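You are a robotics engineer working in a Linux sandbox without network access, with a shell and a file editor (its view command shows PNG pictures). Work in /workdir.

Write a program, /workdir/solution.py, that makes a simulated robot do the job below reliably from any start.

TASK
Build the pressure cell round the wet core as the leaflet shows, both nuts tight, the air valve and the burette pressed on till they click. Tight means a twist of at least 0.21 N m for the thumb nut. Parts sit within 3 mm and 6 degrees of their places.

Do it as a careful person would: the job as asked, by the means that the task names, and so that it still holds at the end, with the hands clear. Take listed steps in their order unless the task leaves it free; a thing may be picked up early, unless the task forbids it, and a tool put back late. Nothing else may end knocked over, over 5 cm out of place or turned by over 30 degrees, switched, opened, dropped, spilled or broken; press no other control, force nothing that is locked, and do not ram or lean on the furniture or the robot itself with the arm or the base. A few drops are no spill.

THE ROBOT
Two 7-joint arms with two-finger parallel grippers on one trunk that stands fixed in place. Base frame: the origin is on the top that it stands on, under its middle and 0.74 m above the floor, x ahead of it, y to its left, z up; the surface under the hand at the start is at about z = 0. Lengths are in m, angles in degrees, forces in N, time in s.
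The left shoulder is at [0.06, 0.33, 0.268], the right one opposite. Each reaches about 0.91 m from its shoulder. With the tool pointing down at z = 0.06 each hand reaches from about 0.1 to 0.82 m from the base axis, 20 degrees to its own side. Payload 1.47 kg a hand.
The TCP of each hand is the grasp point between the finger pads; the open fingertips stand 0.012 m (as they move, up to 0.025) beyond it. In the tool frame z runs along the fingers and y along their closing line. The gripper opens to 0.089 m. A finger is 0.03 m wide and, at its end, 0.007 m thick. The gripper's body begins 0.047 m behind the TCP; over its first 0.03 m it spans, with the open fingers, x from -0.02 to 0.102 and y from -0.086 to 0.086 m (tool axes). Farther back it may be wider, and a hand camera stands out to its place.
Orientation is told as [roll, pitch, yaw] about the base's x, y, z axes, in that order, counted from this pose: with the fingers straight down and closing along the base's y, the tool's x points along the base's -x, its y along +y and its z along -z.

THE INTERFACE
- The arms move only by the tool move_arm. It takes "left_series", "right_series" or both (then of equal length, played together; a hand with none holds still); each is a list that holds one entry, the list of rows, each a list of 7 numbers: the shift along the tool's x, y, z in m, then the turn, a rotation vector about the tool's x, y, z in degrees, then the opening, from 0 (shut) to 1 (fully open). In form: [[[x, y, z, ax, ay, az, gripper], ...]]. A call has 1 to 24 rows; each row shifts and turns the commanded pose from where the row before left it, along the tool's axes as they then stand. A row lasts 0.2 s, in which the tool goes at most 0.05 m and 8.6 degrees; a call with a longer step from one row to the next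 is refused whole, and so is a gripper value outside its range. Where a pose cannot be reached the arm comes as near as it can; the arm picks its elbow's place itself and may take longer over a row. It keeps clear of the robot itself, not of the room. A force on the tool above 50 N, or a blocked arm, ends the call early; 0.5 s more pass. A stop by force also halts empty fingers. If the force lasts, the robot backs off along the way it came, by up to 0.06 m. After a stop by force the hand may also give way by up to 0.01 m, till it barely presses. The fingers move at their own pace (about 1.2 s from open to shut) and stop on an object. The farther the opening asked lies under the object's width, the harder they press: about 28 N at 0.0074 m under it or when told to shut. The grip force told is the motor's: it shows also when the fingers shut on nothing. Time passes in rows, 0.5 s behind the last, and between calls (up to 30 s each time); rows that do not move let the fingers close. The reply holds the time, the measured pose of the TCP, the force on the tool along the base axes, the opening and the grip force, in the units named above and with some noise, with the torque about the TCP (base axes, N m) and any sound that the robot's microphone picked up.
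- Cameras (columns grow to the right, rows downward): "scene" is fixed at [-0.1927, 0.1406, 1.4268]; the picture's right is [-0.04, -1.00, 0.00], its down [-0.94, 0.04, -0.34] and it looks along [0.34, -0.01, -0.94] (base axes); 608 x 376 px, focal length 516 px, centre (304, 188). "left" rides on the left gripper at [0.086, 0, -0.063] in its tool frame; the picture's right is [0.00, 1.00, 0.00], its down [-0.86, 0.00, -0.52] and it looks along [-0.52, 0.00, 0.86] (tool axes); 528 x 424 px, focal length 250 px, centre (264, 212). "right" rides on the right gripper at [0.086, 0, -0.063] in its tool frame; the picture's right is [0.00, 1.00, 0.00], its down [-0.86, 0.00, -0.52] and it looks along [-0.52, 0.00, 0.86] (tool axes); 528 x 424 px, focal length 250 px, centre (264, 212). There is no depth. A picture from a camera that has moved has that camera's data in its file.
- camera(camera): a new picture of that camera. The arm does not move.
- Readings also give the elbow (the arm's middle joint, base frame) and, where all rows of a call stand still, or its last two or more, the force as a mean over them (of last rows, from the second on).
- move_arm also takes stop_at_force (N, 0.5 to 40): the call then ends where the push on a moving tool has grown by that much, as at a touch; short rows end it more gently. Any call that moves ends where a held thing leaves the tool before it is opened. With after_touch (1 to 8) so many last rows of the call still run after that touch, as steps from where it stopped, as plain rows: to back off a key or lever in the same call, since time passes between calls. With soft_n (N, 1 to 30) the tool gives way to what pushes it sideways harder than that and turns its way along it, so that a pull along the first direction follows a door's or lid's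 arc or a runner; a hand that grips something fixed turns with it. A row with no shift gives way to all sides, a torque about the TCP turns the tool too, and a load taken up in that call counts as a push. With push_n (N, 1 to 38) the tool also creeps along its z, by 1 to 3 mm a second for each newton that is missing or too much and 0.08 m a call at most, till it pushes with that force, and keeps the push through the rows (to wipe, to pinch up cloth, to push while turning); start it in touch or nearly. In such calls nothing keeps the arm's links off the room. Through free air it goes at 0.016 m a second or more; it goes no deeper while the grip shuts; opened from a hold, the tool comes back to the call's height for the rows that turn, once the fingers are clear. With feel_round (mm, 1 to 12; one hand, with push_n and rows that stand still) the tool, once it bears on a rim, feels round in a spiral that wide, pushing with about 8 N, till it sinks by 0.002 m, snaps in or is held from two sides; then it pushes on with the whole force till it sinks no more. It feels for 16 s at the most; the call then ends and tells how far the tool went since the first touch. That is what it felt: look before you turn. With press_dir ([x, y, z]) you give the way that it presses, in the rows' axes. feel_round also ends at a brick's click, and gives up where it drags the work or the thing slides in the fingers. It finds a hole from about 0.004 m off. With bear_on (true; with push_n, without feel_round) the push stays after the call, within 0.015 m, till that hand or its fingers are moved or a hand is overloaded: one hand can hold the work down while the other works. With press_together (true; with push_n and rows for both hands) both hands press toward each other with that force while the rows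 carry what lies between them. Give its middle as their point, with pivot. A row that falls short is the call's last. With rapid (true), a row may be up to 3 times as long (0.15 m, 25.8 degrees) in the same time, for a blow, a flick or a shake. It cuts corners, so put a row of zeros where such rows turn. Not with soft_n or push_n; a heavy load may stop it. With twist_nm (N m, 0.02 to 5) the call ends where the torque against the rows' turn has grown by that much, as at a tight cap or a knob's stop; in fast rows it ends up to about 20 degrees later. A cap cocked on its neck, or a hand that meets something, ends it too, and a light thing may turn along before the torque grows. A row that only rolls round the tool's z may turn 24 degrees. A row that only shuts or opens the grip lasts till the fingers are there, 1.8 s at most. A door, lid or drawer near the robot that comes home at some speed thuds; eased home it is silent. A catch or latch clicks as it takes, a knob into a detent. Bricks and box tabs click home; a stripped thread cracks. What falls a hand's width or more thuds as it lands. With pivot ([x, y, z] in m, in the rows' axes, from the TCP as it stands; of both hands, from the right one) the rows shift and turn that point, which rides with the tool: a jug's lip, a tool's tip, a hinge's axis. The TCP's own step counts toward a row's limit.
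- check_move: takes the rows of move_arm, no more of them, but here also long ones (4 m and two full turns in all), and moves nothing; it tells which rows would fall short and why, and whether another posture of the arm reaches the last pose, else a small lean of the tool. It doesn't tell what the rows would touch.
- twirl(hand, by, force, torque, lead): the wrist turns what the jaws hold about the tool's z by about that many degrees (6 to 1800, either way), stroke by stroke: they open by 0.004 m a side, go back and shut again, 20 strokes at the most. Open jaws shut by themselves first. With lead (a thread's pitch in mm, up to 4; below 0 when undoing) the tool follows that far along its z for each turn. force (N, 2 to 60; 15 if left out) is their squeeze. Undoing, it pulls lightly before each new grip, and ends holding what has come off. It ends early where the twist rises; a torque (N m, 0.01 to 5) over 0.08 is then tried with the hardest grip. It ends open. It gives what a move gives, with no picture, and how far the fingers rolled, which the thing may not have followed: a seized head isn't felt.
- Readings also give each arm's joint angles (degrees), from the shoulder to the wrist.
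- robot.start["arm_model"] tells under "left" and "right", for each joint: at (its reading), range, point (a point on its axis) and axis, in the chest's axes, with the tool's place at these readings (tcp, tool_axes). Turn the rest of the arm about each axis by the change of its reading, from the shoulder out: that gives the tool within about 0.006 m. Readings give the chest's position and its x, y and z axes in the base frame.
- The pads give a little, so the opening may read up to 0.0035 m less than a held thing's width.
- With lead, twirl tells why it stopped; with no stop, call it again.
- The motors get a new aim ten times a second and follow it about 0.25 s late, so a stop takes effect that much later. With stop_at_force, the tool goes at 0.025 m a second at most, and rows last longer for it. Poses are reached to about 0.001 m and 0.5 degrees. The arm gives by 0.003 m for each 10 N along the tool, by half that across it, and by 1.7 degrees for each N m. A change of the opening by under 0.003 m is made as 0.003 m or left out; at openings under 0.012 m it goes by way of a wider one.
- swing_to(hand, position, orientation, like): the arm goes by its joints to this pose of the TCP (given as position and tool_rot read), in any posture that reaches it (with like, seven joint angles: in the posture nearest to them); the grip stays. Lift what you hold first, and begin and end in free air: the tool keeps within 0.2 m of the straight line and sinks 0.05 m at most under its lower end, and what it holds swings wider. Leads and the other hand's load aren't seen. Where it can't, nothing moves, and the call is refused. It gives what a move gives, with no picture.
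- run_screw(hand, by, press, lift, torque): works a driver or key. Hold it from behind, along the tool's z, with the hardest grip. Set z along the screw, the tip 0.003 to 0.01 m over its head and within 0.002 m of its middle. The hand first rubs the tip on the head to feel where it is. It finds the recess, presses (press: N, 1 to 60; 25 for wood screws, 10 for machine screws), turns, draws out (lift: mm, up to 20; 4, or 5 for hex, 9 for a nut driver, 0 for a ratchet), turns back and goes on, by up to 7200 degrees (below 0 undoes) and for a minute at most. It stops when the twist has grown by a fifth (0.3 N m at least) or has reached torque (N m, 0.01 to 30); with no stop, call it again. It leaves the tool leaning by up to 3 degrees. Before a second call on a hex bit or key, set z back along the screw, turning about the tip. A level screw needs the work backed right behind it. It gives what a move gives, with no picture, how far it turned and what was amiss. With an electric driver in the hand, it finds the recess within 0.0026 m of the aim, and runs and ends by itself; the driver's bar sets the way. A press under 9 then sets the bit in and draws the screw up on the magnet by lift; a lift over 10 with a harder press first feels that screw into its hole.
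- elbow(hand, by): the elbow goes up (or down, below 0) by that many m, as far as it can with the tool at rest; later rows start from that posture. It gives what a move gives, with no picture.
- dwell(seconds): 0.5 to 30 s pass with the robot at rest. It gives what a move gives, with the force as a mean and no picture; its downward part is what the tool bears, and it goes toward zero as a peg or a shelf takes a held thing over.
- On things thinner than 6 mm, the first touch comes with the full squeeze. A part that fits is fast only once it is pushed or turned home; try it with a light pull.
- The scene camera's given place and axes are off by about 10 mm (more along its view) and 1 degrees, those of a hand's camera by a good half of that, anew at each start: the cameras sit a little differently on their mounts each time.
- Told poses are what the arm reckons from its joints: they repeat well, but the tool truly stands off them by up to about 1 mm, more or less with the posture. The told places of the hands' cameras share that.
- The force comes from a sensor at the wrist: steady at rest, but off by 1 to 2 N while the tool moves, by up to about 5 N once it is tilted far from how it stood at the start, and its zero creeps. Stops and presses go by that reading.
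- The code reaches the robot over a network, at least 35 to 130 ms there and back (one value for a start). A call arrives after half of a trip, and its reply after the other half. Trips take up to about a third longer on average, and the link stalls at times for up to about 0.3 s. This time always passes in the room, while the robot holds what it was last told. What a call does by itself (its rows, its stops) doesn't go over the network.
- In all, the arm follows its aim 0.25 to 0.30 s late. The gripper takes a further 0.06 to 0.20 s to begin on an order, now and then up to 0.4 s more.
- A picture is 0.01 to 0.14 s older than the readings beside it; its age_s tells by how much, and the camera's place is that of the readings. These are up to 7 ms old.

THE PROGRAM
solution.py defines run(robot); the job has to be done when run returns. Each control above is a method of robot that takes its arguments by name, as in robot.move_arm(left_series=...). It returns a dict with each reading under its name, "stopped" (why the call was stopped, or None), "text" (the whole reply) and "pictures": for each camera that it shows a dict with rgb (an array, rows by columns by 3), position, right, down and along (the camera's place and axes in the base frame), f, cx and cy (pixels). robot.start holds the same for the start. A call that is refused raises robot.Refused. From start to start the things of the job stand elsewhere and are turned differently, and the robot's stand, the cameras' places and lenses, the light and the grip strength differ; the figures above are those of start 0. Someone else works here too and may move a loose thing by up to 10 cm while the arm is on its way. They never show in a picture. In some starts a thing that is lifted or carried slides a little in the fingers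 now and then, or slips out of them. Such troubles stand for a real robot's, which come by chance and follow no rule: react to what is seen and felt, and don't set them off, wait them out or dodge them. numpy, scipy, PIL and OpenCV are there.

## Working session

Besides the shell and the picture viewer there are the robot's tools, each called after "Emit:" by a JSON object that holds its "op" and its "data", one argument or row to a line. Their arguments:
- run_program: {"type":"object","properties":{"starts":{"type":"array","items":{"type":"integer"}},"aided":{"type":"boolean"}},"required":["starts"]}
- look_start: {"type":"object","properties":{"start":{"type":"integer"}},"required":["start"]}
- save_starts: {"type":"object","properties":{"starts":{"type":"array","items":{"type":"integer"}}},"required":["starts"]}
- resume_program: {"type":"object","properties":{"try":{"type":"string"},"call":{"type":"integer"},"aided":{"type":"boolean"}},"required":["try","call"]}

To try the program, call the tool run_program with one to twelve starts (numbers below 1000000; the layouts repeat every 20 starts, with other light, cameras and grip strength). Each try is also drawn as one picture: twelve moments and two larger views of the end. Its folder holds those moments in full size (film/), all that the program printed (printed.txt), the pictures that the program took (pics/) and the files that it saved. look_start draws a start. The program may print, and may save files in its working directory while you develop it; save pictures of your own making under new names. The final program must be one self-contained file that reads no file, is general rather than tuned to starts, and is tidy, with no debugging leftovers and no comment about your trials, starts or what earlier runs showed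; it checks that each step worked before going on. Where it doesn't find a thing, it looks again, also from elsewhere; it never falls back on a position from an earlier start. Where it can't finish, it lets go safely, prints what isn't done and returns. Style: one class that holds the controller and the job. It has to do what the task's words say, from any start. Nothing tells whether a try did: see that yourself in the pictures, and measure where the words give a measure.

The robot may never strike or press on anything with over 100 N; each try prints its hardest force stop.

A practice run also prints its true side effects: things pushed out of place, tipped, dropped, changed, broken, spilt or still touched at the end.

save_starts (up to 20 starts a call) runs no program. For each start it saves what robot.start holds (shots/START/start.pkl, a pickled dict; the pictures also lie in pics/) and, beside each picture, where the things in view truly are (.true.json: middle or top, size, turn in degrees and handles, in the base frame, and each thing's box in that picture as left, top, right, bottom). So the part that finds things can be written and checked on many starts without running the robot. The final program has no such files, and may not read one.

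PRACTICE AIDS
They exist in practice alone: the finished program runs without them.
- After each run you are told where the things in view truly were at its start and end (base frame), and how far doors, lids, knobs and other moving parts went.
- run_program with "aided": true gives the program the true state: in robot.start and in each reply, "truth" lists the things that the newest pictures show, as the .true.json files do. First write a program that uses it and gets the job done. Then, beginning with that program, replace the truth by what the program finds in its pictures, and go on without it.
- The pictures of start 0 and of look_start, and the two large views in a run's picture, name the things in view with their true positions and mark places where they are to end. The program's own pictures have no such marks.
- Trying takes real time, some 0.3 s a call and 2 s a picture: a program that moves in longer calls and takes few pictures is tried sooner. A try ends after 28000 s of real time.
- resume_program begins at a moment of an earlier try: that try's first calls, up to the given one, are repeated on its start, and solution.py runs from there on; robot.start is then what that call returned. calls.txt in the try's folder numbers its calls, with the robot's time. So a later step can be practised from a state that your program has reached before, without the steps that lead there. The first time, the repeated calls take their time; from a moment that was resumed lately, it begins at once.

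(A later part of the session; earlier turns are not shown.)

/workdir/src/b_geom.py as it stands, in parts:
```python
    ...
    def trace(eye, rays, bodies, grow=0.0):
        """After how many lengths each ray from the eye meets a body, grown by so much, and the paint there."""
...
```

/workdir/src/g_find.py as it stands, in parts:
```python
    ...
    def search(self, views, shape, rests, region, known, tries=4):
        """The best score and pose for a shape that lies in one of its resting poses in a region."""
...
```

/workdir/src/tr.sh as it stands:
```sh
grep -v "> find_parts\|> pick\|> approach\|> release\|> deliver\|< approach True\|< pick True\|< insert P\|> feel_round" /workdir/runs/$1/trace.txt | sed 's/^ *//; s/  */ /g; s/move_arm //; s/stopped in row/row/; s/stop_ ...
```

Emit:
{"op": "run_program", "data": {
  "starts": [81,82,83,84,85,88,92,94,96,97,98,99]
}}

```text
start 81: the program ran to its end; ended at 351 s after 270 calls; force stops 0; side effects: none; picture: runs/022_start81/film.png
truly, at the start (base frame, m): porous disc middle [0.638, 0.321, 0.006], turned 166.0 degrees; seal sleeve middle [0.442, 0.382, 0.008], turned -126.0 degrees; wet core middle [0.57, 0.414, 0.025], turned -99.0 degrees; seal collar middle [0.571, 0.229, 0.007], turned 140.0 degrees; cell head middle [0.342, 0.268, 0.018], turned 167.0 degrees; spacer middle [0.158, -0.012, 0.005], turned -25.0 degrees; spacer middle [0.193, 0.108, 0.005], turned -26.0 degrees; air valve middle [0.418, 0.074, 0.011], turned 4.0 degrees; burette middle [0.222, 0.062, 0.064], turned 100.0 degrees; thumb nut middle [0.371, 0.034, 0.008], turned 84.0 degrees; thumb nut middle [0.132, 0.149, 0.008], turned -1.0 degrees; leaflet middle [0.626, -0.027, 0.133], turned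 -131.0 degrees
truly, at the end (base frame, m): seal sleeve middle [0.414, 0.181, 0.042], turned 173.0 degrees; wet core middle [0.415, 0.18, 0.066], turned -159.0 degrees; seal collar middle [0.415, 0.18, 0.089], turned 110.0 degrees; cell head middle [0.414, 0.181, 0.114], turned -135.0 degrees; spacer middle [0.447, 0.213, 0.113], turned 96.0 degrees; spacer middle [0.381, 0.147, 0.113], turned 159.0 degrees; air valve middle [0.418, 0.074, 0.011], turned 4.0 degrees; burette middle [0.222, 0.062, 0.064], turned 100.0 degrees; thumb nut middle [0.447, 0.214, 0.132], turned 98.0 degrees; thumb nut middle [0.38, 0.147, 0.132], turned -8.0 degrees
Stopped: 1900 is not a number from -1800 to 1800. Not done: tighten the thumb nuts, fit the air valve, fit the burette.
END cpu=37 wall=716

start 82: the program ran to its end; ended at 372 s after 296 calls; force stops 0; side effects: none; picture: runs/022_start82/film.png
truly, at the start (base frame, m): porous disc middle [0.301, 0.246, 0.006], turned 24.0 degrees; seal sleeve middle [0.597, 0.45, 0.008], turned 9.0 degrees; wet core middle [0.471, 0.091, 0.025], turned -107.0 degrees; seal collar middle [0.758, 0.221, 0.007], turned -161.0 degrees; cell head middle [0.403, 0.43, 0.018], turned -47.0 degrees; spacer middle [0.345, 0.013, 0.005], turned -178.0 degrees; air valve middle [0.578, 0.203, 0.011], turned 104.0 degrees; burette middle [0.186, -0.015, 0.064], turned 168.0 degrees; thumb nut middle [0.395, 0.323, 0.008], turned 140.0 degrees; thumb nut middle [0.262, 0.095, 0.008], turned 126.0 degrees; leaflet middle [0.557, -0.091, 0.133], turned -139.0 degrees
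truly, at the end (base frame, m): seal sleeve middle [0.414, 0.181, 0.042], turned -53.0 degrees; wet core middle [0.414, 0.18, 0.066], turned -108.0 degrees; seal collar middle [0.414, 0.18, 0.089], turned 54.0 degrees; cell head middle [0.414, 0.18, 0.114], turned -135.0 degrees; spacer middle [0.38, 0.146, 0.113], turned -112.0 degrees; spacer middle [0.447, 0.213, 0.113], turned -133.0 degrees; air valve middle [0.578, 0.203, 0.011], turned 104.0 degrees; burette middle [0.186, -0.015, 0.064], turned 168.0 degrees; thumb nut middle [0.38, 0.147, 0.132], turned 142.0 degrees; thumb nut middle [0.447, 0.214, 0.132], turned 142.0 degrees
Stopped: 1900 is not a number from -1800 to 1800. Not done: tighten the thumb nuts, fit the air valve, fit the burette.
END cpu=40 wall=776

start 83: the program ran to its end; ended at 519 s after 381 calls; force stops 0; side effects: none; picture: runs/022_start83/film.png
truly, at the start (base frame, m): porous disc middle [0.521, 0.175, 0.006], turned -171.0 degrees; seal sleeve middle [0.64, 0.466, 0.008], turned -92.0 degrees; wet core middle [0.666, 0.29, 0.025], turned -166.0 degrees; seal collar middle [0.369, 0.422, 0.007], turned -128.0 degrees; cell head middle [0.257, 0.238, 0.018], turned -136.0 degrees; spacer middle [0.468, 0.101, 0.005], turned -148.0 degrees; spacer middle [0.262, -0.127, 0.005], turned -174.0 degrees; air valve middle [0.297, -0.069, 0.011], turned -25.0 degrees; burette middle [0.26, 0.052, 0.064], turned 150.0 degrees; thumb nut middle [0.129, 0.023, 0.008], turned -175.0 degrees; thumb nut middle [0.372, 0.01, 0.008], turned 176.0 degrees; leaflet middle [0.574, -0.074, 0.133], turned -139.0 degrees
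truly, at the end (base frame, m): seal sleeve middle [0.413, 0.181, 0.042], turned -101.0 degrees; wet core middle [0.413, 0.182, 0.066], turned -177.0 degrees; seal collar middle [0.413, 0.182, 0.089], turned -126.0 degrees; cell head middle [0.414, 0.181, 0.114], turned -135.0 degrees; spacer middle [0.447, 0.214, 0.113], turned -65.0 degrees; air valve middle [0.297, -0.069, 0.011], turned -25.0 degrees; burette middle [0.26, 0.052, 0.064], turned 150.0 degrees; thumb nut middle [0.447, 0.214, 0.132], turned 93.0 degrees; thumb nut middle [0.38, 0.147, 0.132], turned 177.0 degrees
Stopped: 1900 is not a number from -1800 to 1800. Not done: tighten the thumb nuts, fit the air valve, fit the burette.
END cpu=50 wall=1074

start 84: the program ran to its end; ended at 375 s after 206 calls; force stops 0; side effects: none; picture: runs/022_start84/film.png
truly, at the start (base frame, m): porous disc middle [0.516, 0.135, 0.006], turned 149.0 degrees; seal sleeve middle [0.693, 0.478, 0.008], turned -83.0 degrees; wet core middle [0.359, 0.475, 0.025], turned 47.0 degrees; seal collar middle [0.635, 0.281, 0.007], turned -16.0 degrees; cell head middle [0.491, 0.338, 0.018], turned 34.0 degrees; spacer middle [0.115, -0.021, 0.005], turned 53.0 degrees; spacer middle [0.215, -0.222, 0.005], turned 38.0 degrees; air valve middle [0.44, 0.049, 0.011], turned 108.0 degrees; burette middle [0.294, -0.023, 0.064], turned 109.0 degrees; thumb nut middle [0.384, -0.011, 0.008], turned -81.0 degrees; thumb nut middle [0.313, 0.188, 0.008], turned 31.0 degrees; leaflet middle [0.634, 0.01, 0.133], turned -134.0 degrees
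truly, at the end (base frame, m): porous disc middle [0.413, 0.18, 0.036], turned 146.0 degrees; seal sleeve middle [0.617, 0.3, 0.016], turned 54.0 degrees; wet core middle [0.359, 0.475, 0.025], turned 47.0 degrees; seal collar middle [0.635, 0.279, 0.007], turned -16.0 degrees; cell head middle [0.491, 0.338, 0.018], turned 34.0 degrees; spacer middle [0.115, -0.021, 0.005], turned 53.0 degrees; spacer middle [0.215, -0.222, 0.005], turned 38.0 degrees; air valve middle [0.44, 0.049, 0.011], turned 108.0 degrees; burette middle [0.294, -0.023, 0.064], turned 109.0 degrees; thumb nut middle [0.384, -0.011, 0.008], turned -81.0 degrees; thumb nut middle [0.313, 0.188, 0.008], turned 31.0 degrees
Stopped: the seal sleeve was not found. Not done: fit the seal sleeve, fit the wet core, fit the seal collar, fit the cell head, fit the spacer, fit the spacer, fit the thumb nut, fit the thumb nut, tighten the thumb nuts, fit the air valve, fit the burette.
END cpu=70 wall=677

start 85: the program ran to its end; ended at 396 s after 273 calls; force stops 0; side effects: none; picture: runs/022_start85/film.png
truly, at the start (base frame, m): porous disc middle [0.371, -0.009, 0.006], turned 172.0 degrees; seal sleeve middle [0.452, 0.37, 0.008], turned -153.0 degrees; wet core middle [0.491, 0.144, 0.025], turned -4.0 degrees; seal collar middle [0.555, 0.258, 0.007], turned 9.0 degrees; cell head middle [0.348, 0.304, 0.018], turned 148.0 degrees; spacer middle [0.158, -0.205, 0.005], turned -20.0 degrees; spacer middle [0.142, 0.062, 0.005], turned -15.0 degrees; air valve middle [0.116, 0.212, 0.011], turned -23.0 degrees; burette middle [0.127, -0.045, 0.064], turned 154.0 degrees; thumb nut middle [0.07, -0.108, 0.008], turned -174.0 degrees; thumb nut middle [0.053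, -0.181, 0.008], turned 138.0 degrees; leaflet middle [0.625, -0.035, 0.133], turned -133.0 degrees
truly, at the end (base frame, m): seal sleeve middle [0.343, 0.109, 0.042], turned 139.0 degrees; wet core middle [0.342, 0.109, 0.066], turned -29.0 degrees; seal collar middle [0.342, 0.11, 0.089], turned -39.0 degrees; cell head middle [0.342, 0.109, 0.114], turned 45.0 degrees; spacer middle [0.376, 0.142, 0.113], turned -39.0 degrees; spacer middle [0.309, 0.076, 0.113], turned 90.0 degrees; air valve middle [0.116, 0.212, 0.011], turned -23.0 degrees; burette middle [0.127, -0.045, 0.064], turned 154.0 degrees; thumb nut middle [0.31, 0.076, 0.132], turned -119.0 degrees; thumb nut middle [0.013, -0.123, 0.008], turned 126.0 degrees
Stopped: the thumb nut could not be set down. Not done: fit the thumb nut, tighten the thumb nuts, fit the air valve, fit the burette.
END cpu=52 wall=790

start 88: the program ran to its end; ended at 503 s after 358 calls; force stops 0; side effects: none; picture: runs/022_start88/film.png
truly, at the start (base frame, m): porous disc middle [0.454, 0.097, 0.006], turned -50.0 degrees; seal sleeve middle [0.42, 0.379, 0.008], turned -133.0 degrees; wet core middle [0.562, 0.283, 0.025], turned 16.0 degrees; seal collar middle [0.23, 0.338, 0.007], turned 157.0 degrees; cell head middle [0.216, 0.134, 0.018], turned -109.0 degrees; spacer middle [0.136, -0.042, 0.005], turned 29.0 degrees; spacer middle [0.117, -0.128, 0.005], turned -154.0 degrees; air valve middle [0.385, 0.191, 0.011], turned -45.0 degrees; burette middle [0.066, -0.097, 0.064], turned 127.0 degrees; thumb nut middle [0.269, -0.147, 0.008], turned -61.0 degrees; thumb nut middle [0.341, -0.069, 0.008], turned 14.0 degrees; leaflet middle [0.541, -0.107, 0.133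], turned -136.0 degrees
truly, at the end (base frame, m): seal sleeve middle [0.344, 0.11, 0.042], turned 148.0 degrees; wet core middle [0.345, 0.11, 0.066], turned -28.0 degrees; seal collar middle [0.345, 0.11, 0.089], turned 105.0 degrees; cell head middle [0.343, 0.11, 0.114], turned -135.0 degrees; air valve middle [0.385, 0.191, 0.011], turned -45.0 degrees; burette middle [0.066, -0.097, 0.064], turned 127.0 degrees; thumb nut middle [0.31, 0.076, 0.132], turned -18.0 degrees; thumb nut middle [0.376, 0.143, 0.132], turned 56.0 degrees
Stopped: 1900 is not a number from -1800 to 1800. Not done: tighten the thumb nuts, fit the air valve, fit the burette.
END cpu=44 wall=997

start 92: the program ran to its end; ended at 415 s after 273 calls; force stops 0; side effects: none; picture: runs/022_start92/film.png
truly, at the start (base frame, m): porous disc middle [0.6, 0.433, 0.006], turned 139.0 degrees; seal sleeve middle [0.67, 0.239, 0.008], turned -166.0 degrees; wet core middle [0.443, 0.056, 0.025], turned 11.0 degrees; seal collar middle [0.533, 0.137, 0.007], turned 24.0 degrees; cell head middle [0.41, 0.357, 0.018], turned -94.0 degrees; spacer middle [0.248, 0.048, 0.005], turned 32.0 degrees; spacer middle [0.303, 0.157, 0.005], turned 146.0 degrees; air valve middle [0.184, -0.116, 0.011], turned -172.0 degrees; burette middle [0.264, -0.014, 0.064], turned 170.0 degrees; thumb nut middle [0.338, 0.196, 0.008], turned -31.0 degrees; thumb nut middle [0.313, -0.038, 0.008], turned 41.0 degrees; leaflet middle [0.531, -0.122, 0.133], turned -129.0 degrees
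truly, at the end (base frame, m): seal sleeve middle [0.413, 0.181, 0.042], turned 138.0 degrees; wet core middle [0.413, 0.181, 0.066], turned 41.0 degrees; seal collar middle [0.413, 0.181, 0.089], turned -1.0 degrees; cell head middle [0.414, 0.18, 0.114], turned -135.0 degrees; spacer middle [0.447, 0.214, 0.113], turned 8.0 degrees; spacer middle [0.38, 0.147, 0.113], turned 81.0 degrees; air valve middle [0.184, -0.116, 0.011], turned -172.0 degrees; burette middle [0.264, -0.014, 0.064], turned 170.0 degrees; thumb nut middle [0.38, 0.147, 0.132], turned -5.0 degrees; thumb nut middle [0.447, 0.214, 0.132], turned -23.0 degrees
Stopped: 1900 is not a number from -1800 to 1800. Not done: tighten the thumb nuts, fit the air valve, fit the burette.
END cpu=37 wall=830

start 94: the program ran to its end; ended at 484 s after 342 calls; force stops 0; side effects: none; picture: runs/022_start94/film.png
truly, at the start (base frame, m): porous disc middle [0.33, -0.07, 0.006], turned -124.0 degrees; seal sleeve middle [0.232, 0.312, 0.008], turned -79.0 degrees; wet core middle [0.313, 0.448, 0.025], turned 39.0 degrees; seal collar middle [0.171, 0.193, 0.007], turned 41.0 degrees; cell head middle [0.117, -0.039, 0.018], turned 73.0 degrees; spacer middle [0.04, -0.153, 0.005], turned -127.0 degrees; spacer middle [0.283, 0.148, 0.005], turned 161.0 degrees; air valve middle [0.012, -0.208, 0.011], turned 89.0 degrees; burette middle [0.259, -0.204, 0.064], turned -163.0 degrees; thumb nut middle [0.285, -0.268, 0.008], turned -89.0 degrees; thumb nut middle [0.351, -0.179, 0.008], turned -64.0 degrees; leaflet middle [0.503, 0.019, 0.133], turned -95.0 degrees
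truly, at the end (base frame, m): seal sleeve middle [0.216, 0.071, 0.042], turned -83.0 degrees; wet core middle [0.216, 0.071, 0.066], turned -55.0 degrees; seal collar middle [0.216, 0.071, 0.089], turned 49.0 degrees; cell head middle [0.215, 0.069, 0.114], turned -90.0 degrees; spacer middle [0.215, 0.022, 0.113], turned -143.0 degrees; air valve middle [0.012, -0.208, 0.011], turned 89.0 degrees; burette middle [0.259, -0.204, 0.064], turned -163.0 degrees; thumb nut middle [0.215, 0.117, 0.132], turned -143.0 degrees; thumb nut middle [0.215, 0.023, 0.132], turned 9.0 degrees
Stopped: 1900 is not a number from -1800 to 1800. Not done: tighten the thumb nuts, fit the air valve, fit the burette.
END cpu=61 wall=944

start 96: the program ran to its end; ended at 474 s after 357 calls; force stops 0; side effects: none; picture: runs/022_start96/film.png
truly, at the start (base frame, m): seal sleeve middle [0.351, 0.389, 0.008], turned 86.0 degrees; wet core middle [0.315, 0.232, 0.025], turned 152.0 degrees; seal collar middle [0.112, 0.231, 0.007], turned 66.0 degrees; cell head middle [0.091, 0.087, 0.018], turned -82.0 degrees; spacer middle [0.02, 0.208, 0.005], turned -63.0 degrees; spacer middle [0.365, 0.086, 0.005], turned -95.0 degrees; air valve middle [0.277, 0.109, 0.011], turned 7.0 degrees; burette middle [0.234, -0.173, 0.064], turned 155.0 degrees; thumb nut middle [0.312, -0.002, 0.008], turned 169.0 degrees; thumb nut middle [0.091, -0.007, 0.008], turned 99.0 degrees; leaflet middle [0.521, 0.003, 0.133], turned -87.0 degrees
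truly, at the end (base frame, m): seal sleeve middle [0.216, 0.119, 0.042], turned 7.0 degrees; wet core middle [0.215, 0.119, 0.066], turned 155.0 degrees; seal collar middle [0.215, 0.119, 0.089], turned 17.0 degrees; cell head middle [0.215, 0.12, 0.114], turned -90.0 degrees; spacer middle [0.215, 0.166, 0.113], turned -68.0 degrees; spacer middle [0.215, 0.073, 0.113], turned -141.0 degrees; air valve middle [0.277, 0.109, 0.011], turned 7.0 degrees; burette middle [0.234, -0.173, 0.064], turned 155.0 degrees; thumb nut middle [0.215, 0.167, 0.132], turned -158.0 degrees; thumb nut middle [0.215, 0.073, 0.132], turned 100.0 degrees
Stopped: 1900 is not a number from -1800 to 1800. Not done: tighten the thumb nuts, fit the air valve, fit the burette.
END cpu=46 wall=967

start 97: the program ran to its end; ended at 318 s after 208 calls; force stops 0; side effects: none; picture: runs/022_start97/film.png
truly, at the start (base frame, m): porous disc middle [0.246, 0.392, 0.006], turned 81.0 degrees; seal sleeve middle [0.559, 0.309, 0.008], turned -36.0 degrees; wet core middle [0.31, 0.463, 0.025], turned -43.0 degrees; seal collar middle [0.22, 0.194, 0.007], turned -94.0 degrees; cell head middle [0.002, 0.197, 0.018], turned -103.0 degrees; spacer middle [0.329, -0.218, 0.005], turned -8.0 degrees; spacer middle [0.218, -0.03, 0.005], turned 45.0 degrees; air valve middle [0.275, -0.051, 0.011], turned 109.0 degrees; burette middle [0.061, -0.052, 0.064], turned 134.0 degrees; thumb nut middle [0.113, 0.129, 0.008], turned 60.0 degrees; thumb nut middle [0.186, -0.276, 0.008], turned 51.0 degrees; leaflet middle [0.529, -0.067, 0.133], turned -134.0 degrees
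truly, at the end (base frame, m): seal sleeve middle [0.272, 0.11, 0.042], turned -68.0 degrees; wet core middle [0.272, 0.11, 0.066], turned -59.0 degrees; seal collar middle [0.272, 0.111, 0.089], turned -112.0 degrees; cell head middle [0.002, 0.196, 0.018], turned -103.0 degrees; spacer middle [0.329, -0.218, 0.005], turned -8.0 degrees; spacer middle [0.218, -0.03, 0.005], turned 45.0 degrees; air valve middle [0.275, -0.051, 0.011], turned 109.0 degrees; burette middle [0.061, -0.052, 0.064], turned 134.0 degrees; thumb nut middle [0.113, 0.129, 0.008], turned 60.0 degrees; thumb nut middle [0.186, -0.276, 0.008], turned 51.0 degrees
Stopped: the cell head could not be set down. Not done: fit the cell head, fit the spacer, fit the spacer, fit the thumb nut, fit the thumb nut, tighten the thumb nuts, fit the air valve, fit the burette.
END cpu=40 wall=600

start 98: the program ran to its end; ended at 348 s after 239 calls; force stops 0; side effects: none; picture: runs/022_start98/film.png
truly, at the start (base frame, m): porous disc middle [0.388, 0.414, 0.006], turned -11.0 degrees; seal sleeve middle [0.604, 0.294, 0.008], turned 143.0 degrees; wet core middle [0.28, 0.385, 0.025], turned -45.0 degrees; seal collar middle [0.516, 0.244, 0.007], turned -106.0 degrees; cell head middle [0.22, 0.27, 0.018], turned 61.0 degrees; spacer middle [0.193, 0.01, 0.005], turned 119.0 degrees; air valve middle [0.431, 0.179, 0.011], turned -148.0 degrees; burette middle [0.247, -0.016, 0.064], turned 169.0 degrees; thumb nut middle [0.269, -0.213, 0.008], turned -180.0 degrees; leaflet middle [0.527, -0.03, 0.133], turned -143.0 degrees
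truly, at the end (base frame, m): seal sleeve middle [0.344, 0.18, 0.042], turned 114.0 degrees; wet core middle [0.345, 0.181, 0.066], turned -45.0 degrees; seal collar middle [0.344, 0.18, 0.089], turned -107.0 degrees; cell head middle [0.344, 0.181, 0.114], turned 45.0 degrees; spacer middle [0.075, -0.017, 0.005], turned -75.0 degrees; spacer middle [0.31, 0.148, 0.113], turned 171.0 degrees; air valve middle [0.431, 0.179, 0.011], turned -148.0 degrees; burette middle [0.247, -0.016, 0.064], turned 169.0 degrees; thumb nut middle [0.269, -0.213, 0.008], turned -180.0 degrees; thumb nut middle [0.156, 0.074, 0.008], turned -95.0 degrees
Stopped: no hand can take the spacer where it is. Not done: fit the spacer, fit the thumb nut, fit the thumb nut, tighten the thumb nuts, fit the air valve, fit the burette.
END cpu=41 wall=700

start 99: the program ran to its end; ended at 358 s after 267 calls; force stops 0; side effects: none; picture: runs/022_start99/film.png
truly, at the start (base frame, m): porous disc middle [0.382, 0.28, 0.006], turned 59.0 degrees; seal sleeve middle [0.534, 0.428, 0.008], turned 107.0 degrees; wet core middle [0.512, 0.317, 0.025], turned -3.0 degrees; seal collar middle [0.646, 0.367, 0.007], turned -105.0 degrees; cell head middle [0.365, 0.428, 0.018], turned -78.0 degrees; spacer middle [0.318, 0.209, 0.005], turned -132.0 degrees; spacer middle [0.181, -0.147, 0.005], turned -167.0 degrees; air valve middle [0.408, 0.037, 0.011], turned -164.0 degrees; burette middle [0.164, -0.013, 0.064], turned 161.0 degrees; thumb nut middle [0.147, 0.052, 0.008], turned 156.0 degrees; thumb nut middle [0.431, 0.102, 0.008], turned 107.0 degrees; leaflet middle [0.61, -0.026, 0.133], turned -133.0 degrees
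truly, at the end (base frame, m): seal sleeve middle [0.414, 0.181, 0.042], turned 44.0 degrees; wet core middle [0.414, 0.181, 0.066], turned -4.0 degrees; seal collar middle [0.414, 0.181, 0.089], turned -166.0 degrees; cell head middle [0.415, 0.18, 0.114], turned -135.0 degrees; spacer middle [0.448, 0.214, 0.113], turned 158.0 degrees; spacer middle [0.381, 0.147, 0.113], turned -113.0 degrees; air valve middle [0.408, 0.037, 0.011], turned -164.0 degrees; burette middle [0.164, -0.013, 0.064], turned 161.0 degrees; thumb nut middle [0.38, 0.147, 0.132], turned 178.0 degrees; thumb nut middle [0.447, 0.214, 0.132], turned 127.0 degrees
Stopped: 1900 is not a number from -1800 to 1800. Not done: tighten the thumb nuts, fit the air valve, fit the burette.
END cpu=37 wall=705
```

```bash
cd /workdir/src && cat > an.py <<'E'
import sys,glob,re,numpy as np
for d in sorted(sum([glob.glob(f'/workdir/runs/{a}*') for a in sys.argv[1:]],[])):
    print('==',d.split('/')[-1]);cur='';out=[];L=[re.sub(' +',' ',l.strip()) for l in open(d+'/trace.txt')]
    for i,l in enumerate(L):
        o=None
        if l.startswith(('> install','> tighten')):
            if out: print(' ',cur,'|',' ; '.join(out)[:int(__import__('os').environ.get('W',600))])
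            cur=(l.split('(')[1].split(',')[0].split(' ')[-1] if 'install' in l else 'tighten')+l[l.rindex(' #'):l.rindex(' w')];out=[]
        elif l.startswith('plan'): plan=l[l.index('= (')+3:l.rindex(',[')];o='plan '+plan if out or re.search(r'S\(w|,-?[1-9]\d?,0\)|009',plan) else None
        elif l.startswith('lose'): o='LOSE'+l[5:].split('P[')[0].split(' ')[-1]+l.split('P[')[1].split(']')[0]
        elif l.startswith(('FAILED','REFUSED','CHECK','Traceback')): o=l[:15] if l[0]=='F' else l[:110]
        elif l.startswith('< pick False'): o='nopick'
        elif l.startswith('load'):
            v=np.array(l.split('[')[1].split(']')[0].split(),float);t=np.array(l.split('[')[2].split(']')[0].split(),float)
            if abs(v).max()>0.9 or abs(t).max()>1: o=f'slid{l.split()[1][4:]}{v.round(1).tolist()}/{t[1]}'
        elif "'feel_round'" in l: o='feel'+('' if 'sank and bears' in l else '?')+L[i+1][5:]
        elif l.startswith('sits') and 'False' in l: o='NOTSIT '+L[i-2]+L[i-1][-30:]
        elif l.startswith('search') and cur and out: o='s'+l.split("'")[1].split()[-1][:3]+l.split('(')[1][:4]
        elif 'heard' in l: o=l[l.index("'heard'")+9:].split("'")[1]+(l.split("stop_at_force': ")[1].split('}')[0] if 'stop_at_force' in l else '')
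        elif l.startswith('< twirl'): o=l[9:].split(',')[0]+('' if 'None' in l else 'T' if 'rose' in l else l[12:90])
        elif "'stop_at_force': 8" in l and 'stopped' in l: o='TOUCH'+l.split()[0]
        elif l.startswith('< insert') and 'P[' not in l: o='noinsert'
        if o: out.append(o)
    if out: print(' ',cur,'|',' ; '.join(out)[:int(__import__('os').environ.get('W',600))])
E
python an.py 022
```

```text
== 022_start81
  spacer #157 | plan right,S(255,-30,0) ; feel -1.2 side [1.07 2.56]
  spacer #184 | feel -1.1 side [-0.19 -0.82]
  nut #208 | plan left,S(105,-15,0) ; feel? -1.6 side [0.29 0.37]
  tighten #259 | REFUSED twirl {'hand': 'left', 'by': 1900, 'force': 20, 'torque': 0.3, 'lead': 1.0} 1900 is not a number from 
== 022_start82
  disc #39 | thud ; FAILED travel ( ; LOSEdisc,0.4146 0.1807 0.2014 ; sdis0,No ; sdis0.30 ; sdis0.43 ; plan left,S(300,0,0)
  core #107 | feel -0.8 side [-0.21 -1.35]
  head #156 | slid55[1.2, -0.0, 6.0]/0.4
  spacer #204 | plan left,S(105,-30,0) ; feel -1.1 side [-3.04 -0.52]
  nut #229 | slid76[0.9, 0.0, 2.0]/0.3 ; slid77[0.9, -0.1, 2.9]/0.9 ; feel 1.8 side [0.25 0.12]
  tighten #285 | REFUSED twirl {'hand': 'left', 'by': 1900, 'force': 20, 'torque': 0.3, 'lead': 1.0} 1900 is not a number from 
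== 022_start83
  disc #39 | feel -0.3 side [-1.54 0.07]
  sleeve #64 | thud ; FAILED travel ( ; LOSEsleeve,0.4324 0.2197 0.2101 ; ssle0,No ; ssle0.36 ; ssle0.34 ; ssle0.35 ; ssle0.41 ; plan left,S(180,0,0) ; slid36[0.1, -0.1, -5.1]/-4.7 ; slid37[0.7, -0.4, -1.0]/-1.5 ; feel? 5.5 side [-2.11 0.02] ; feel 4.7 side [-2.26 2.64] ; feel 5.3 side [-0.61 1.36] ; plan left,S(210,0,0) ; feel -0.6 side [0.46 0.2 ]
  core #162 | thud ; FAILED travel ( ; LOSEcore,0.4925 0.1953 0.237  ; scor0,No ; scor0.38 ; scor0.49 ; plan left,S(75,0,0) ; feel -0.0 side [-0.99 1.69]
  collar #206 | feel 1.9 side [1.41 0.62]
  head #229 | LOSEhead,0.2573 0.2384 0.2062 ; shea0,No ; shea0.52 ; plan right,S(225,15,0)
  spacer #273 | feel -2.1 side [-0.58 -1.47]
  tighten #370 | REFUSED twirl {'hand': 'right', 'by': 1900, 'force': 20, 'torque': 0.3, 'lead': 1.0} 1900 is not a number from
== 022_start84
  disc #39 | thud ; LOSEdisc,0.5154 0.1348 0.2015 ; sdis0,No ; sdis0.61 ; plan right,S(165,0,0) ; slid26[-0.4, 0.3, -0.3]/-1.4
  sleeve #79 | thud ; FAILED travel ( ; LOSEsleeve,0.5527 0.2671 0.2354 ; ssle0,No ; ssle0.24 ; ssle0.25 ; ssle0.25 ; ssle0.27 ; ssle0.25 ; ssle0.25 ; ssle0.25 ; ssle0.25 ; ssle0.25 ; ssle0.24 ; ssle0.25 ; ssle0.25 ; ssle0.27 ; ssle0.27 ; ssle0.27 ; ssle0.26 ; ssle0.26 ; ssle0.26 ; ssle0.27 ; ssle0.27 ; ssle0.27 ; ssle0.27 ; ssle0.26 ; ssle0.26 ; ssle0.26 ; ssle0.26 ; ssle0.27 ; ssle0.27 ; ssle0.27 ; ssle0.27 ; ssle0.27 ; ssle0.27 ; ssle0.27 ; ssle0.27 ; ssle0.27 ; ssle0.27 ; ssle0.27 ; ssle0.27 ; ssle0.27 ; ssle0.27 ; ssle0.27 ; ssle0.27 ; ssle0.27 ; ssle0.27 ; ssle0.27 ; ssle0.27 ; ssle0.28
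== 022_start85
  core #89 | feel? -0.4 side [-0.61 -1.84]
  collar #114 | feel 0.2 side [ 0.14 -0.23]
  spacer #185 | plan left,S(210,-30,0) ; LOSEnut, 0.0675 -0.1092 0.  ; feel -3.2 side [-3.26 -0.25]
  nut #231 | plan right,S(315,-30,0) ; LOSEnut, 0.0521 -0.1815 0.  ; nopick ; snut0.37 ; snut0.26 ; snut0.26 ; snut0.37 ; FAILED travel ( ; FAILED travel ( ; FAILED travel ( ; FAILED look_at  ; FAILED travel ( ; FAILED travel ( ; FAILED travel ( ; FAILED look_at  ; snut0.37 ; FAILED travel ( ; snut0.45 ; plan right,S(330,-15,0) ; FAILED travel ( ; FAILED travel ( ; FAILED travel ( ; FAILED travel ( ; FAILED travel ( ; FAILED travel (
== 022_start88
  sleeve #63 | slid28[0.6, -0.6, -1.4]/-1.2
  collar #111 | plan left,S(w0.013,low0.002,180,-15,0) ; TOUCH#118 ; nopick ; plan left,S(w0.013,low0.002,135,-15,0) ; TOUCH#126 ; nopick ; plan left,S(w0.013,low0.002,45,15,0) ; TOUCH#134 ; nopick ; plan right,S(w0.013,low0.002,120,-15,0) ; slid48[2.6, 0.1, -6.6]/5.2 ; plan right,S(255,0,0) ; feel? 0.0 side [2.36 1.08]
  spacer #203 | plan right,S(195,-30,0) ; slid67[0.1, 0.0, -1.0]/0.3 ; feel 9.9 side [-0.98 -2.8 ] ; slid69[0.2, -0.0, 1.0]/-2.7 ; plan right,S(195,0,0) ; feel -3.4 side [-0.3 -0.49]
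  spacer #273 | feel -1.5 side [-1.03 -0.37]
  nut #322 | feel -0.8 side [-0.07 -0.49]
  tighten #347 | REFUSED twirl {'hand': 'right', 'by': 1900, 'force': 20, 'torque': 0.3, 'lead': 1.0} 1900 is not a number from
== 022_start92
  disc #38 | slid21[0.5, -0.2, -0.1]/-1.4
  sleeve #63 | feel -1.1 side [-0.94 -2.43]
  core #88 | feel -0.7 side [-3.1 -0.48]
  collar #113 | feel 0.9 side [-1.81 0.67]
  spacer #162 | plan left,S(135,-15,0) ; feel -3.6 side [ 1.03 -0.09]
  spacer #187 | plan left,S(240,-15,0) ; feel -1.4 side [-1.09 0.12]
  nut #210 | plan right,S(315,-15,0) ; feel? -1.0 side [ 1.94 -1.83]
  nut #237 | plan right,S(195,-30,0) ; feel -0.2 side [-3.14 3.45]
  tighten #262 | REFUSED twirl {'hand': 'right', 'by': 1900, 'force': 20, 'torque': 0.3, 'lead': 1.0} 1900 is not a number from
== 022_start94
  disc #40 | FAILED look_at  ; scor0.06 ; sspa0.23 ; FAILED look_at  ; FAILED travel ( ; FAILED travel ( ; scor0.18 ; sspa0.22 ; FAILED look_at  ; scor0.17 ; sspa0.21 ; plan left,S(270,0,0) ; slid25[1.2, -0.2, -0.6]/-0.9
  sleeve #77 | FAILED look_at  ; scor0.06 ; sspa0.40 ; FAILED look_at  ; scor0.07 ; FAILED look_at  ; scor0.13 ; plan right,S(w0.007,low0.002,135,-15,0) ; slid34[-7.4, -0.3, -1.1]/-2.7 ; scor0,No ; plan right,S(225,0,0) ; feel -0.6 side [ 0.82 -1.08]
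  core #129 | FAILED look_at  ; scor0.09 ; FAILED look_at  ; scor0.10 ; FAILED look_at  ; scor0.08 ; scor0.05 ; scor0.06 ; scor0.45 ; plan left,S(345,0,0) ; LOSEcore,0.3126 0.4486 0.  ; nopick ; scor0.47 ; plan left,S(330,0,0)
  collar #178 | feel -0.5 side [1.88 3.44]
  head #205 | feel -0.4 side [-0.73 -1.92]
  spacer #231 | plan right,S(120,15,0) ; LOSE(spacer,-0.0583 -0.2714 0. 
  spacer #256 | plan right,S(210,-15,0) ; feel -2.5 side [ 1.24 -1.42]
  nut #305 | slid96[0.2, 0.0, -1.2]/-0.5
  tighten #331 | REFUSED twirl {'hand': 'left', 'by': 1900, 'force': 20, 'torque': 0.3, 'lead': 1.0} 1900 is not a number from 
== 022_start96
  disc #39 | plan left,S(w0.053,low0.002,270,-15,0) ; slid21[1.3, -0.6, -2.7]/1.4 ; plan left,S(240,0,0)
  sleeve #85 | feel -0.3 side [1.07 2.6 ]
  core #110 | feel 0.5 side [2.53 0.46]
  collar #135 | plan left,S(w0.013,low0.002,90,-30,0) ; slid47[-0.4, -0.1, 0.3]/-8.2 ; plan left,S(90,0,0) ; feel 0.2 side [ 0.71 -0.82]
  spacer #201 | feel -1.9 side [0.66 0.33]
  spacer #226 | plan left,S(60,-30,0) ; FAILED travel ( ; nopick ; plan left,S(105,-30,0) ; feel 8.4 side [-1.93 2.66] ; slid75[-0.1, -0.1, 1.0]/-2.5 ; plan left,S(120,0,0)
  nut #296 | plan left,S(165,-30,0) ; feel 0.3 side [-3.59 1.38]
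  nut #321 | feel -4.4 side [2.31 0.81]
  tighten #346 | REFUSED twirl {'hand': 'left', 'by': 1900, 'force': 20, 'torque': 0.3, 'lead': 1.0} 1900 is not a number from 
== 022_start97
  disc #38 | plan left,S(w0.053,low0.002,180,-15,0) ; LOSEdisc,0.2464 0.3917 0.  ; nopick ; sdis0.06 ; sdis0.28 ; sdis0.34 ; sdis0.42 ; plan left,S(w0.053,low0.002,180,-15,0) ; slid27[1.1, -0.6, -2.5]/1.1 ; plan left,S(165,0,0) ; LOSEdisc,0.3344 0.2681 0.  ; nopick ; sdis0.32 ; sdis0.51 ; plan left,S(165,0,0)
  sleeve #106 | feel 0.9 side [-0.68 0.16]
  core #131 | slid51[1.7, 0.2, -1.8]/-0.9
  collar #157 | feel 0.6 side [-0.49 0.07]
  head #184 | plan left,S(60,-30,0) ; FAILED travel ( ; FAILED travel ( ; FAILED travel ( ; FAILED travel (
== 022_start98
  sleeve #61 | TOUCH#68 ; nopick ; plan left,S(225,0,0) ; LOSEsleeve,0.6045 0.2941 0.  ; nopick ; ssle0.42 ; plan left,S(225,0,0)
  core #95 | plan left,S(195,-15,0) ; feel 0.1 side [-3.51 -1.09]
  collar #119 | feel 0.1 side [-0.38 -0.52]
  head #144 | plan right,S(180,-15,0) ; slid51[0.2, -0.0, -1.1]/0.7
  spacer #170 | plan right,S(315,-30,0) ; feel -2.4 side [2.4 0.94]
  spacer #195 | plan right,S(165,-30,0) ; CHECK right hand would fall short: row 8, 9 (row 8: the arm would meet the robot's body; short by 0.015 m and  ; nopick ; plan left,S(165,-30,0) ; CHECK left hand would fall short: row 8, 9 (row 8: the arm would meet the robot's body; short by 0.016 m and 0 ; nopick ; plan left,S(165,-45,0) ; CHECK left hand would fall short: row 8, 9 (row 8: the arm would meet the robot's body; short by 0.006 m and 0 ; nopick ; plan left,S(345,45,0) ; CHECK left hand would fall short: row 8, 9 (row 8: the arm would meet the robot's body; short by 0.006 m and 0 ; nopick ; plan right,S
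== 022_start99
  core #88 | feel -0.7 side [-0.12 0.3 ]
  nut #232 | plan left,S(135,-15,0)
  tighten #256 | REFUSED twirl {'hand': 'left', 'by': 1900, 'force': 20, 'torque': 0.3, 'lead': 1.0} 1900 is not a number from 
```

```bash
cd /workdir/src && sh tr.sh 022_start92 120 | grep -v "^search\|^match\|^sits\|^<\|'f': 8\|^> insert\|^settle" | sed 's/measure ([a-z ]*,/m /; s/view//g' | awk '/^proud/{if(p)next;p=1} !/^proud/{p=0} 1' | cut -c1-75 | sed -n '2,68p'; for s in 81 82 83 84 85 88 92 94 96 97 98 99; do echo $s $(grep "base fit" ../runs/022_start$s/trace.txt | head -4| sed 's/ *base fit//; s/share//'); done
```

```text
base fit [0.45 0.74 0. ] 0.39 share 0.86
base fit [ 0.11 0.04 -0. ] -0.23 share 0.90
base fit [-0.05 -0.14 -0. ] 0.03 share 0.92
base fit [ 0.02 -0.07 0. ] -0.07 share 0.91
> install (porous disc,P[0. 0. 0.03]/0) t=66 #38 w=121
plan (porous disc,P[0.4137 0.1808 0.03 ]/0,0) = (left,S(330,0,0),[-11 17 0 
m (17)) P[0.5997 0.4342 0. ]/0 0.9474
m (17,18)) P[0.5993 0.4338 0. ]/0 0.9637
m (18,19)) P[0.5992 0.4336 0. ]/0 0.7518
m (20)) P[0.6007 0.4339 0. ]/0 0.641
load 21 shift [ 0.53 -0.24 -0.1 ] turn [ 0. -1.4 0. ]
load 22 shift [-0. -0.14 0. ] turn [ 0. -0. -0.]
base fit [-0.29 -0.13 0.6 ] -0.11 share 0.82
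#60 {'f': 4} [0.4138, 0.1803, 0.059] [0.1, 1.5, -90.4] w 0.0524 F [-0.1, 0.
proud 0.2 side [ 0.1 -0.28]
m (23)) P[0.4134 0.1815 0.0306]/0 1
> install (seal sleeve,P[0. 0. 0.034]/0) t=113 #63 w=218
plan (seal sleeve,P[0.4137 0.1808 0.034 ]/0,0) = (left,S(255,0,0),[ 8 25 0 
m (24)) P[0.6704 0.2392 0. ]/0 0.7593
m (24,25)) P[0.6701 0.2395 0. ]/0 0.8342
m (25,26)) P[0.67 0.2394 0. ]/0 0.7802
m (27)) P[0.6704 0.2383 0. ]/0 0.6207
load 28 shift [-0.03 0.13 -0. ] turn [ 0. 0. -0.]
load 29 shift [-0.38 0.36 0. ] turn [-0. 0. 0.]
base fit [-0.51 0.03 0.83] -0.10 share 0.87
#84 {'f': 4} [0.4072, 0.2076, 0.0726] [0.0, 0.1, -165.1] w 0.006 F [-0.1, 0
proud 4.5 side [-0.01 0.07]
#85 {'push_n': 10, 'feel_round': 3} [0.4062, 0.2046, 0.0674] [-0.8, 0.2, -1
proud -1.1 side [-0.94 -2.43]
m (30)) P[0.4129 0.1798 0.0348]/0 0.6601
> install (wet core,P[0. 0. 0.041]/0) t=149 #88 w=288
plan (wet core,P[0.4137 0.1808 0.041 ]/0,0) = (left,S(165,0,0),[ 36 1 0 117
m (31)) P[0.4426 0.0566 0. ]/0 0.8955
m (31,32)) P[0.4426 0.0567 0. ]/0 0.8077
m (32,33)) P[0.4421 0.0569 0. ]/0 0.6525
m (34)) P[0.4418 0.0567 0. ]/0 0.5708
load 35 shift [ 0.04 -0.31 0. ] turn [-0. 0. -0.]
load 36 shift [ 0.19 -0.1 0. ] turn [-0. 0. -0.]
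base fit [-0.01 0.3 0.64] -0.09 share 0.89
#109 {'f': 4} [0.4136, 0.1811, 0.0956] [-0.1, -0.1, -165.2] w 0.0528 F [-0.
proud 7.2 side [-0.21 0.54]
#110 {'push_n': 10, 'feel_round': 3} [0.4109, 0.1803, 0.0877] [0.1, -0.4, -
proud -0.7 side [-3.1 -0.48]
m (37)) P[0.4124 0.1804 0.0416]/0 0.9571
> install (seal collar,P[0. 0. 0.0825]/0) t=184 #113 w=352
plan (seal collar,P[0.4137 0.1808 0.0825]/0,0) = (left,S(210,0,0),[ 20 6 0 
m (38)) P[0.5325 0.1376 0. ]/0 0.9242
m (38,39)) P[0.5324 0.1375 0. ]/0 0.8889
m (39,40)) P[0.5323 0.1373 0. ]/0 0.8155
m (41)) P[0.5313 0.137 0. ]/0 0.8046
load 42 shift [-0.29 -0.02 0. ] turn [ 0. 0. -0.]
load 43 shift [-0.2 0.17 -0. ] turn [-0. 0. -0.]
base fit [-0.58 -0.25 0.33] -0.05 share 0.89
#134 {'f': 4} [0.4091, 0.2033, 0.1252] [0.0, 0.0, -164.9] w 0.012 F [-0.3, 
proud 7.8 side [ 0.49 -0.35]
#135 {'push_n': 10, 'feel_round': 3} [0.4067, 0.2055, 0.1174] [2.0, 0.3, -1
proud 0.9 side [-1.81 0.67]
m (44)) P[0.4116 0.1814 0.0828]/0 0.8043
> install (cell head,P[0. 0. 0.096]/0) t=220 #138 w=424
plan (cell head,P[0.4137 0.1808 0.096 ]/0,0) = (left,S(195,0,0),[ -5 -22 0 
m (45)) P[0.4099 0.3573 0. ]/0 0.8009
m (45,46)) P[0.4097 0.3573 0. ]/0 0.8193
m (46,47)) P[0.4095 0.3574 0. ]/0 0.797
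m (48)) P[0.4093 0.3576 0. ]/0 0.7712
load 49 shift [-0.25 -0.08 0. ] turn [-0. -0. 0.2]
load 50 shift [ 0.04 -0.04 0. ] turn [-0. 0. 0.1]
base fit [-0.28 0.08 0.17] -0.06 share 0.84
81 [-1.58 1.46 0. ] -0.79 0.87 [ 0.03 0.04 -0. ] -0.24 0.93 [ 0.08 -0.08 -0. ] 0.09 0.92 [ 0.06 -0.01 0. ] -0.11 0.91
82 [-0.06 0.15 0. ] -0.36 0.88 [-0.3 -0.2 0. ] -0.27 0.92 [ 0.39 0.07 -0. ] 0.02 0.91 [ 0.05 -0.06 0. ] -0.13 0.92
83 [-0.69 3.93 0. ] -0.13 0.76 [-0.33 0.16 -0. ] -0.28 0.86 [ 0.73 -0.84 0. ] 0.06 0.90 [ 0.01 -0.1 0. ] -0.24 0.78
84 [-1.98 1.27 0. ] -0.19 0.82 [ 0.45 -0.65 0. ] -0.37 0.93 [-0.4 0.51 0. ] 0.16 0.92 [ 0.02 -0.01 0. ] -0.05 0.84
85 [6.5 0.44 0. ] -1.26 0.85 [ 0.3 -0.02 -0. ] 0.05 0.90 [-0.29 0.08 -0. ] 0.27 0.92 [0.02 0.03 0. ] 0.15 0.90
88 [ 2.79 -0.19 0. ] -0.49 0.85 [ 0.02 0.03 -0. ] -0.37 0.90 [ 0.26 -0.24 -0. ] 0.10 0.89 [ 0.12 -0.08 0. ] -0.20 0.88
92 [0.45 0.74 0. ] 0.39 0.86 [ 0.11 0.04 -0. ] -0.23 0.90 [-0.05 -0.14 -0. ] 0.03 0.92 [ 0.02 -0.07 0. ] -0.07 0.91
94 [-1.51 2.19 0. ] -0.44 0.86 [-0.06 0.12 -0. ] 0.12 0.90 [ 0.03 -0.09 0. ] 0.02 0.90 [-0.01 0.01 0. ] 0.07 0.89
96 [4.82 2.42 0. ] -0.06 0.86 [-0.21 0.29 -0. ] 0.19 0.92 [ 0.25 -0.19 -0. ] -0.13 0.92 [0.06 0.01 0. ] 0.01 0.91
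97 [1.78 4.83 0. ] 0.95 0.85 [ 0.28 0.23 -0. ] -0.06 0.92 [-0.32 -0.23 -0. ] 0.12 0.89 [0.04 0.02 0. ] 0.01 0.89
98 [ 1.52 -3.33 0. ] 0.41 0.87 [ 0.39 -0.3 -0. ] -0.36 0.92 [-0.24 0.21 -0. ] -0.01 0.90 [ 0.09 -0.06 0. ] -0.17 0.91
99 [ 3.18 -1.38 0. ] -0.54 0.85 [ 0.47 -0.06 -0. ] -0.24 0.91 [-0.45 -0.03 -0. ] 0.15 0.93 [ 0.02 -0.03 0. ] -0.05 0.89
```

```bash
cd /workdir/src && sh tr.sh 022_start88 260 | sed -n '/> install (spacer/,/> install (thumb/p' | sed 's/view//g' | sed -n '2,50p' | grep -v "'f': 8\|^measure\|^settle"; echo; sh tr.sh 022_start88 200 | grep -A7 "^plan (seal collar" | head -9;  sh tr.sh 022_start98 200 | grep -A12 "^plan (seal sleeve" | head -14; sh tr.sh 022_start98 100 | grep "^plan (spacer" | cut -c48-
```

```text
plan (spacer,P[0.3098 0.0761 0.108 ]/0,0) = (right,S(195,-30,0),[ 53 -33 0 152 18 85 33])
> insert (right,spacer,P[0.3098 0.0761 0.108 ]/0) t=331 #217 w=651
load 67 shift [ 0.11 0.04 -1.03] turn [-0. 0.3 0. ]
load 68 shift [ 0.15 0.02 -0. ] turn [-0. 0. -0.]
base fit [ 0.32 1.11 -0.42] 0.16 share 0.92
#222 {'f': 4} [0.3121, 0.0808, 0.1572] [0.3, -30.2, -120.2] w 0.0196 F [0.4, -0.4, 1.0] M [0.11, 0.03, -0.04] {'stopped': 'row 4 (right hand): the force on t'}
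proud 19.4 side [0.14 0.06]
proud 19.4 side [0.14 0.06]
#223 {'push_n': 10, 'feel_round': 3} [0.3109, 0.0783, 0.1477] [0.9, -30.7, -120.7] w 0.0184 F [0.2, -1.6, 2.0] M [0.19, -0.04, -0.04] {'stopped': 'row 2 (right hand): it sank and bears again, or is held from two sides; the commanded pose is now the measured on
proud 9.9 side [-0.98 -2.8 ]
proud 9.9 side [-0.98 -2.8 ]
load 69 shift [ 0.22 -0.02 1.01] turn [-0. -2.7 -0. ]
base fit [ 0.2 1.19 -0.69] 0.17 share 0.90
#230 {'f': 4} [0.3113, 0.0793, 0.1543] [0.1, -27.9, -120.3] w 0.0184 F [0.2, -1.0, 1.2] M [0.1, 0.01, -0.03] {'stopped': 'row 6 (right hand): the force on t'}
proud 15.6 side [-0.17 -0.63]
proud 15.6 side [-0.17 -0.63]
proud 15.6 side [-0.17 -0.63]
#231 {'f': 12} [0.3115, 0.0792, 0.1539] [0.1, -27.9, -120.3] w 0.0184 F [0.1, -1.2, 1.6] M [0.09, 0.03, -0.04] {'stopped': 'row 4 (right hand): the force on t'}
proud 15.2 side [ 0.03 -0.73]
proud 15.2 side [ 0.03 -0.73]
load 70 shift [-0.2 -0.03 -0. ] turn [-0. 0. 0.]
base fit [ 0.63 1.5 -0.09] 0.16 share 0.89
#238 {'f': 4} [0.3119, 0.0799, 0.1546] [0.1, -27.9, -120.3] w 0.0184 F [-0.1, -1.0, 1.4] M [0.1, 0.01, -0.01] {'stopped': 'row 5 (right hand): the force on t'}
proud 15.4 side [-0.11 -0.5 ]
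proud 15.4 side [-0.11 -0.5 ]
proud 15.4 side [-0.11 -0.5 ]
#239 {'f': 12} [0.312, 0.0801, 0.1542] [0.1, -27.8, -120.3] w 0.0184 F [0.3, -0.3, 0.6] M [0.1, -0.01, -0.02] {'stopped': 'row 5 (right hand): the force on t'}
proud 15.0 side [ 0.01 -0.25]
proud 15.0 side [ 0.01 -0.25]
load 71 shift [-0.19 0.04 0. ] turn [-0. -0. -0.]
#246 {'f': 4} [0.4303, 0.023, 0.0325] [0.1, -27.7, -135.3] w 0.0184 F [0.0, -0.9, 1.7] M [0.15, -0.02, -0.04] {'stopped': 'row 9 (right hand): the force on t'}
plan (spacer,P[0.3098 0.0761 0.108 ]/0,0) = (right,S(195,0,0),[ 44 9 0 111 0 60 29])
> insert (right,spacer,P[0.3098 0.0761 0.108 ]/0) t=387 #262 w=767
load 76 shift [-0.39 0.03 0. ] turn [-0. 0. 0.]

plan (seal collar,P[0.3435 0.1096 0.0825]/0,0) = (left,S(w0.013,low0.002,180,-15,0),[ -9 -49 0 159 -2 85 -8])
measure (seal collar,(view38)) P[0.2298 0.3379 0. ]/0 0.8565
measure (seal collar,(view38,view39)) P[0.2296 0.3379 0. ]/0 0.8254
#118 {'f': 8} [0.2269, 0.3614, 0.0327] [0.3, -15.2, -179.9] w 0.0283 F [-0.2, -0.5, 2.1] M [0.02, 0.04, -0.04] {'stopped': 'row 13 (left hand): the force on t'}
< approach False
< pick False
plan (seal collar,P[0.3435 0.1096 0.0825]/0,15) = (left,S(w0.013,low0.002,135,-15,0),[ 4 -50 0 160 -10 82 -38])
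measure (seal collar,(view40)) P[0.2286 0.3382 0. ]/0 0.8529
measure (seal collar,(view40,view41)) P[0.2291 0.3382 0. ]/0 0.8046
plan (seal sleeve,P[0.3432 0.1805 0.034 ]/0,0) = (left,S(270,0,0),[ 4 11 0 108 0 61 94])
measure (seal sleeve,(view23)) P[0.6043 0.2939 0. ]/0 0.8095
measure (seal sleeve,(view23,view24)) P[0.6045 0.2941 0. ]/0 0.8634
#68 {'f': 8} [0.5783, 0.2938, 0.0371] [0.0, 0.2, -90.0] w 0.0221 F [-0.2, -0.7, 1.3] M [0.01, -0.01, 0.01] {'stopped': 'row 13 (left hand): the force on t'}
< approach False
< pick False
plan (seal sleeve,P[0.3432 0.1805 0.034 ]/0,15) = (left,S(225,0,0),[ 2 12 0 106 0 62 47])
lose (seal sleeve,P[0.6045 0.2941 0. ]/0) = None
< approach False
< pick False
search ['seal sleeve'] 1 (0.4209,P[0.5554 0.3196 0. ]/0)
plan (seal sleeve,P[0.3432 0.1805 0.034 ]/0,15) = (left,S(225,0,0),[ -1 3 0 118 0 59 44])
measure (seal sleeve,(view26)) P[0.5559 0.3191 0. ]/0 0.8095
measure (seal sleeve,(view26,view27)) P[0.5558 0.3191 0. ]/0 0.8617
ht,S(315,-30,0),[ 83 -4 0 128 -24 77 -42])
ht,S(165,-30,0),[ 68 -28 0 152 33 65 66])
ft,S(165,-30,0),[ 72 -9 0 133 26 75 46])
ft,S(165,-45,0),[ 65 1 0 127 33 86 38])
ft,S(345,45,0),[ 65 1 0 127 33 86 -142])
ght,S(345,45,0),[ 57 -22 0 150 45 74 -129])
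ft,S(345,30,0),[ 72 -9 0 133 26 75 -134])
ght,S(345,45,0),[ 57 -21 0 150 44 74 -130])
```

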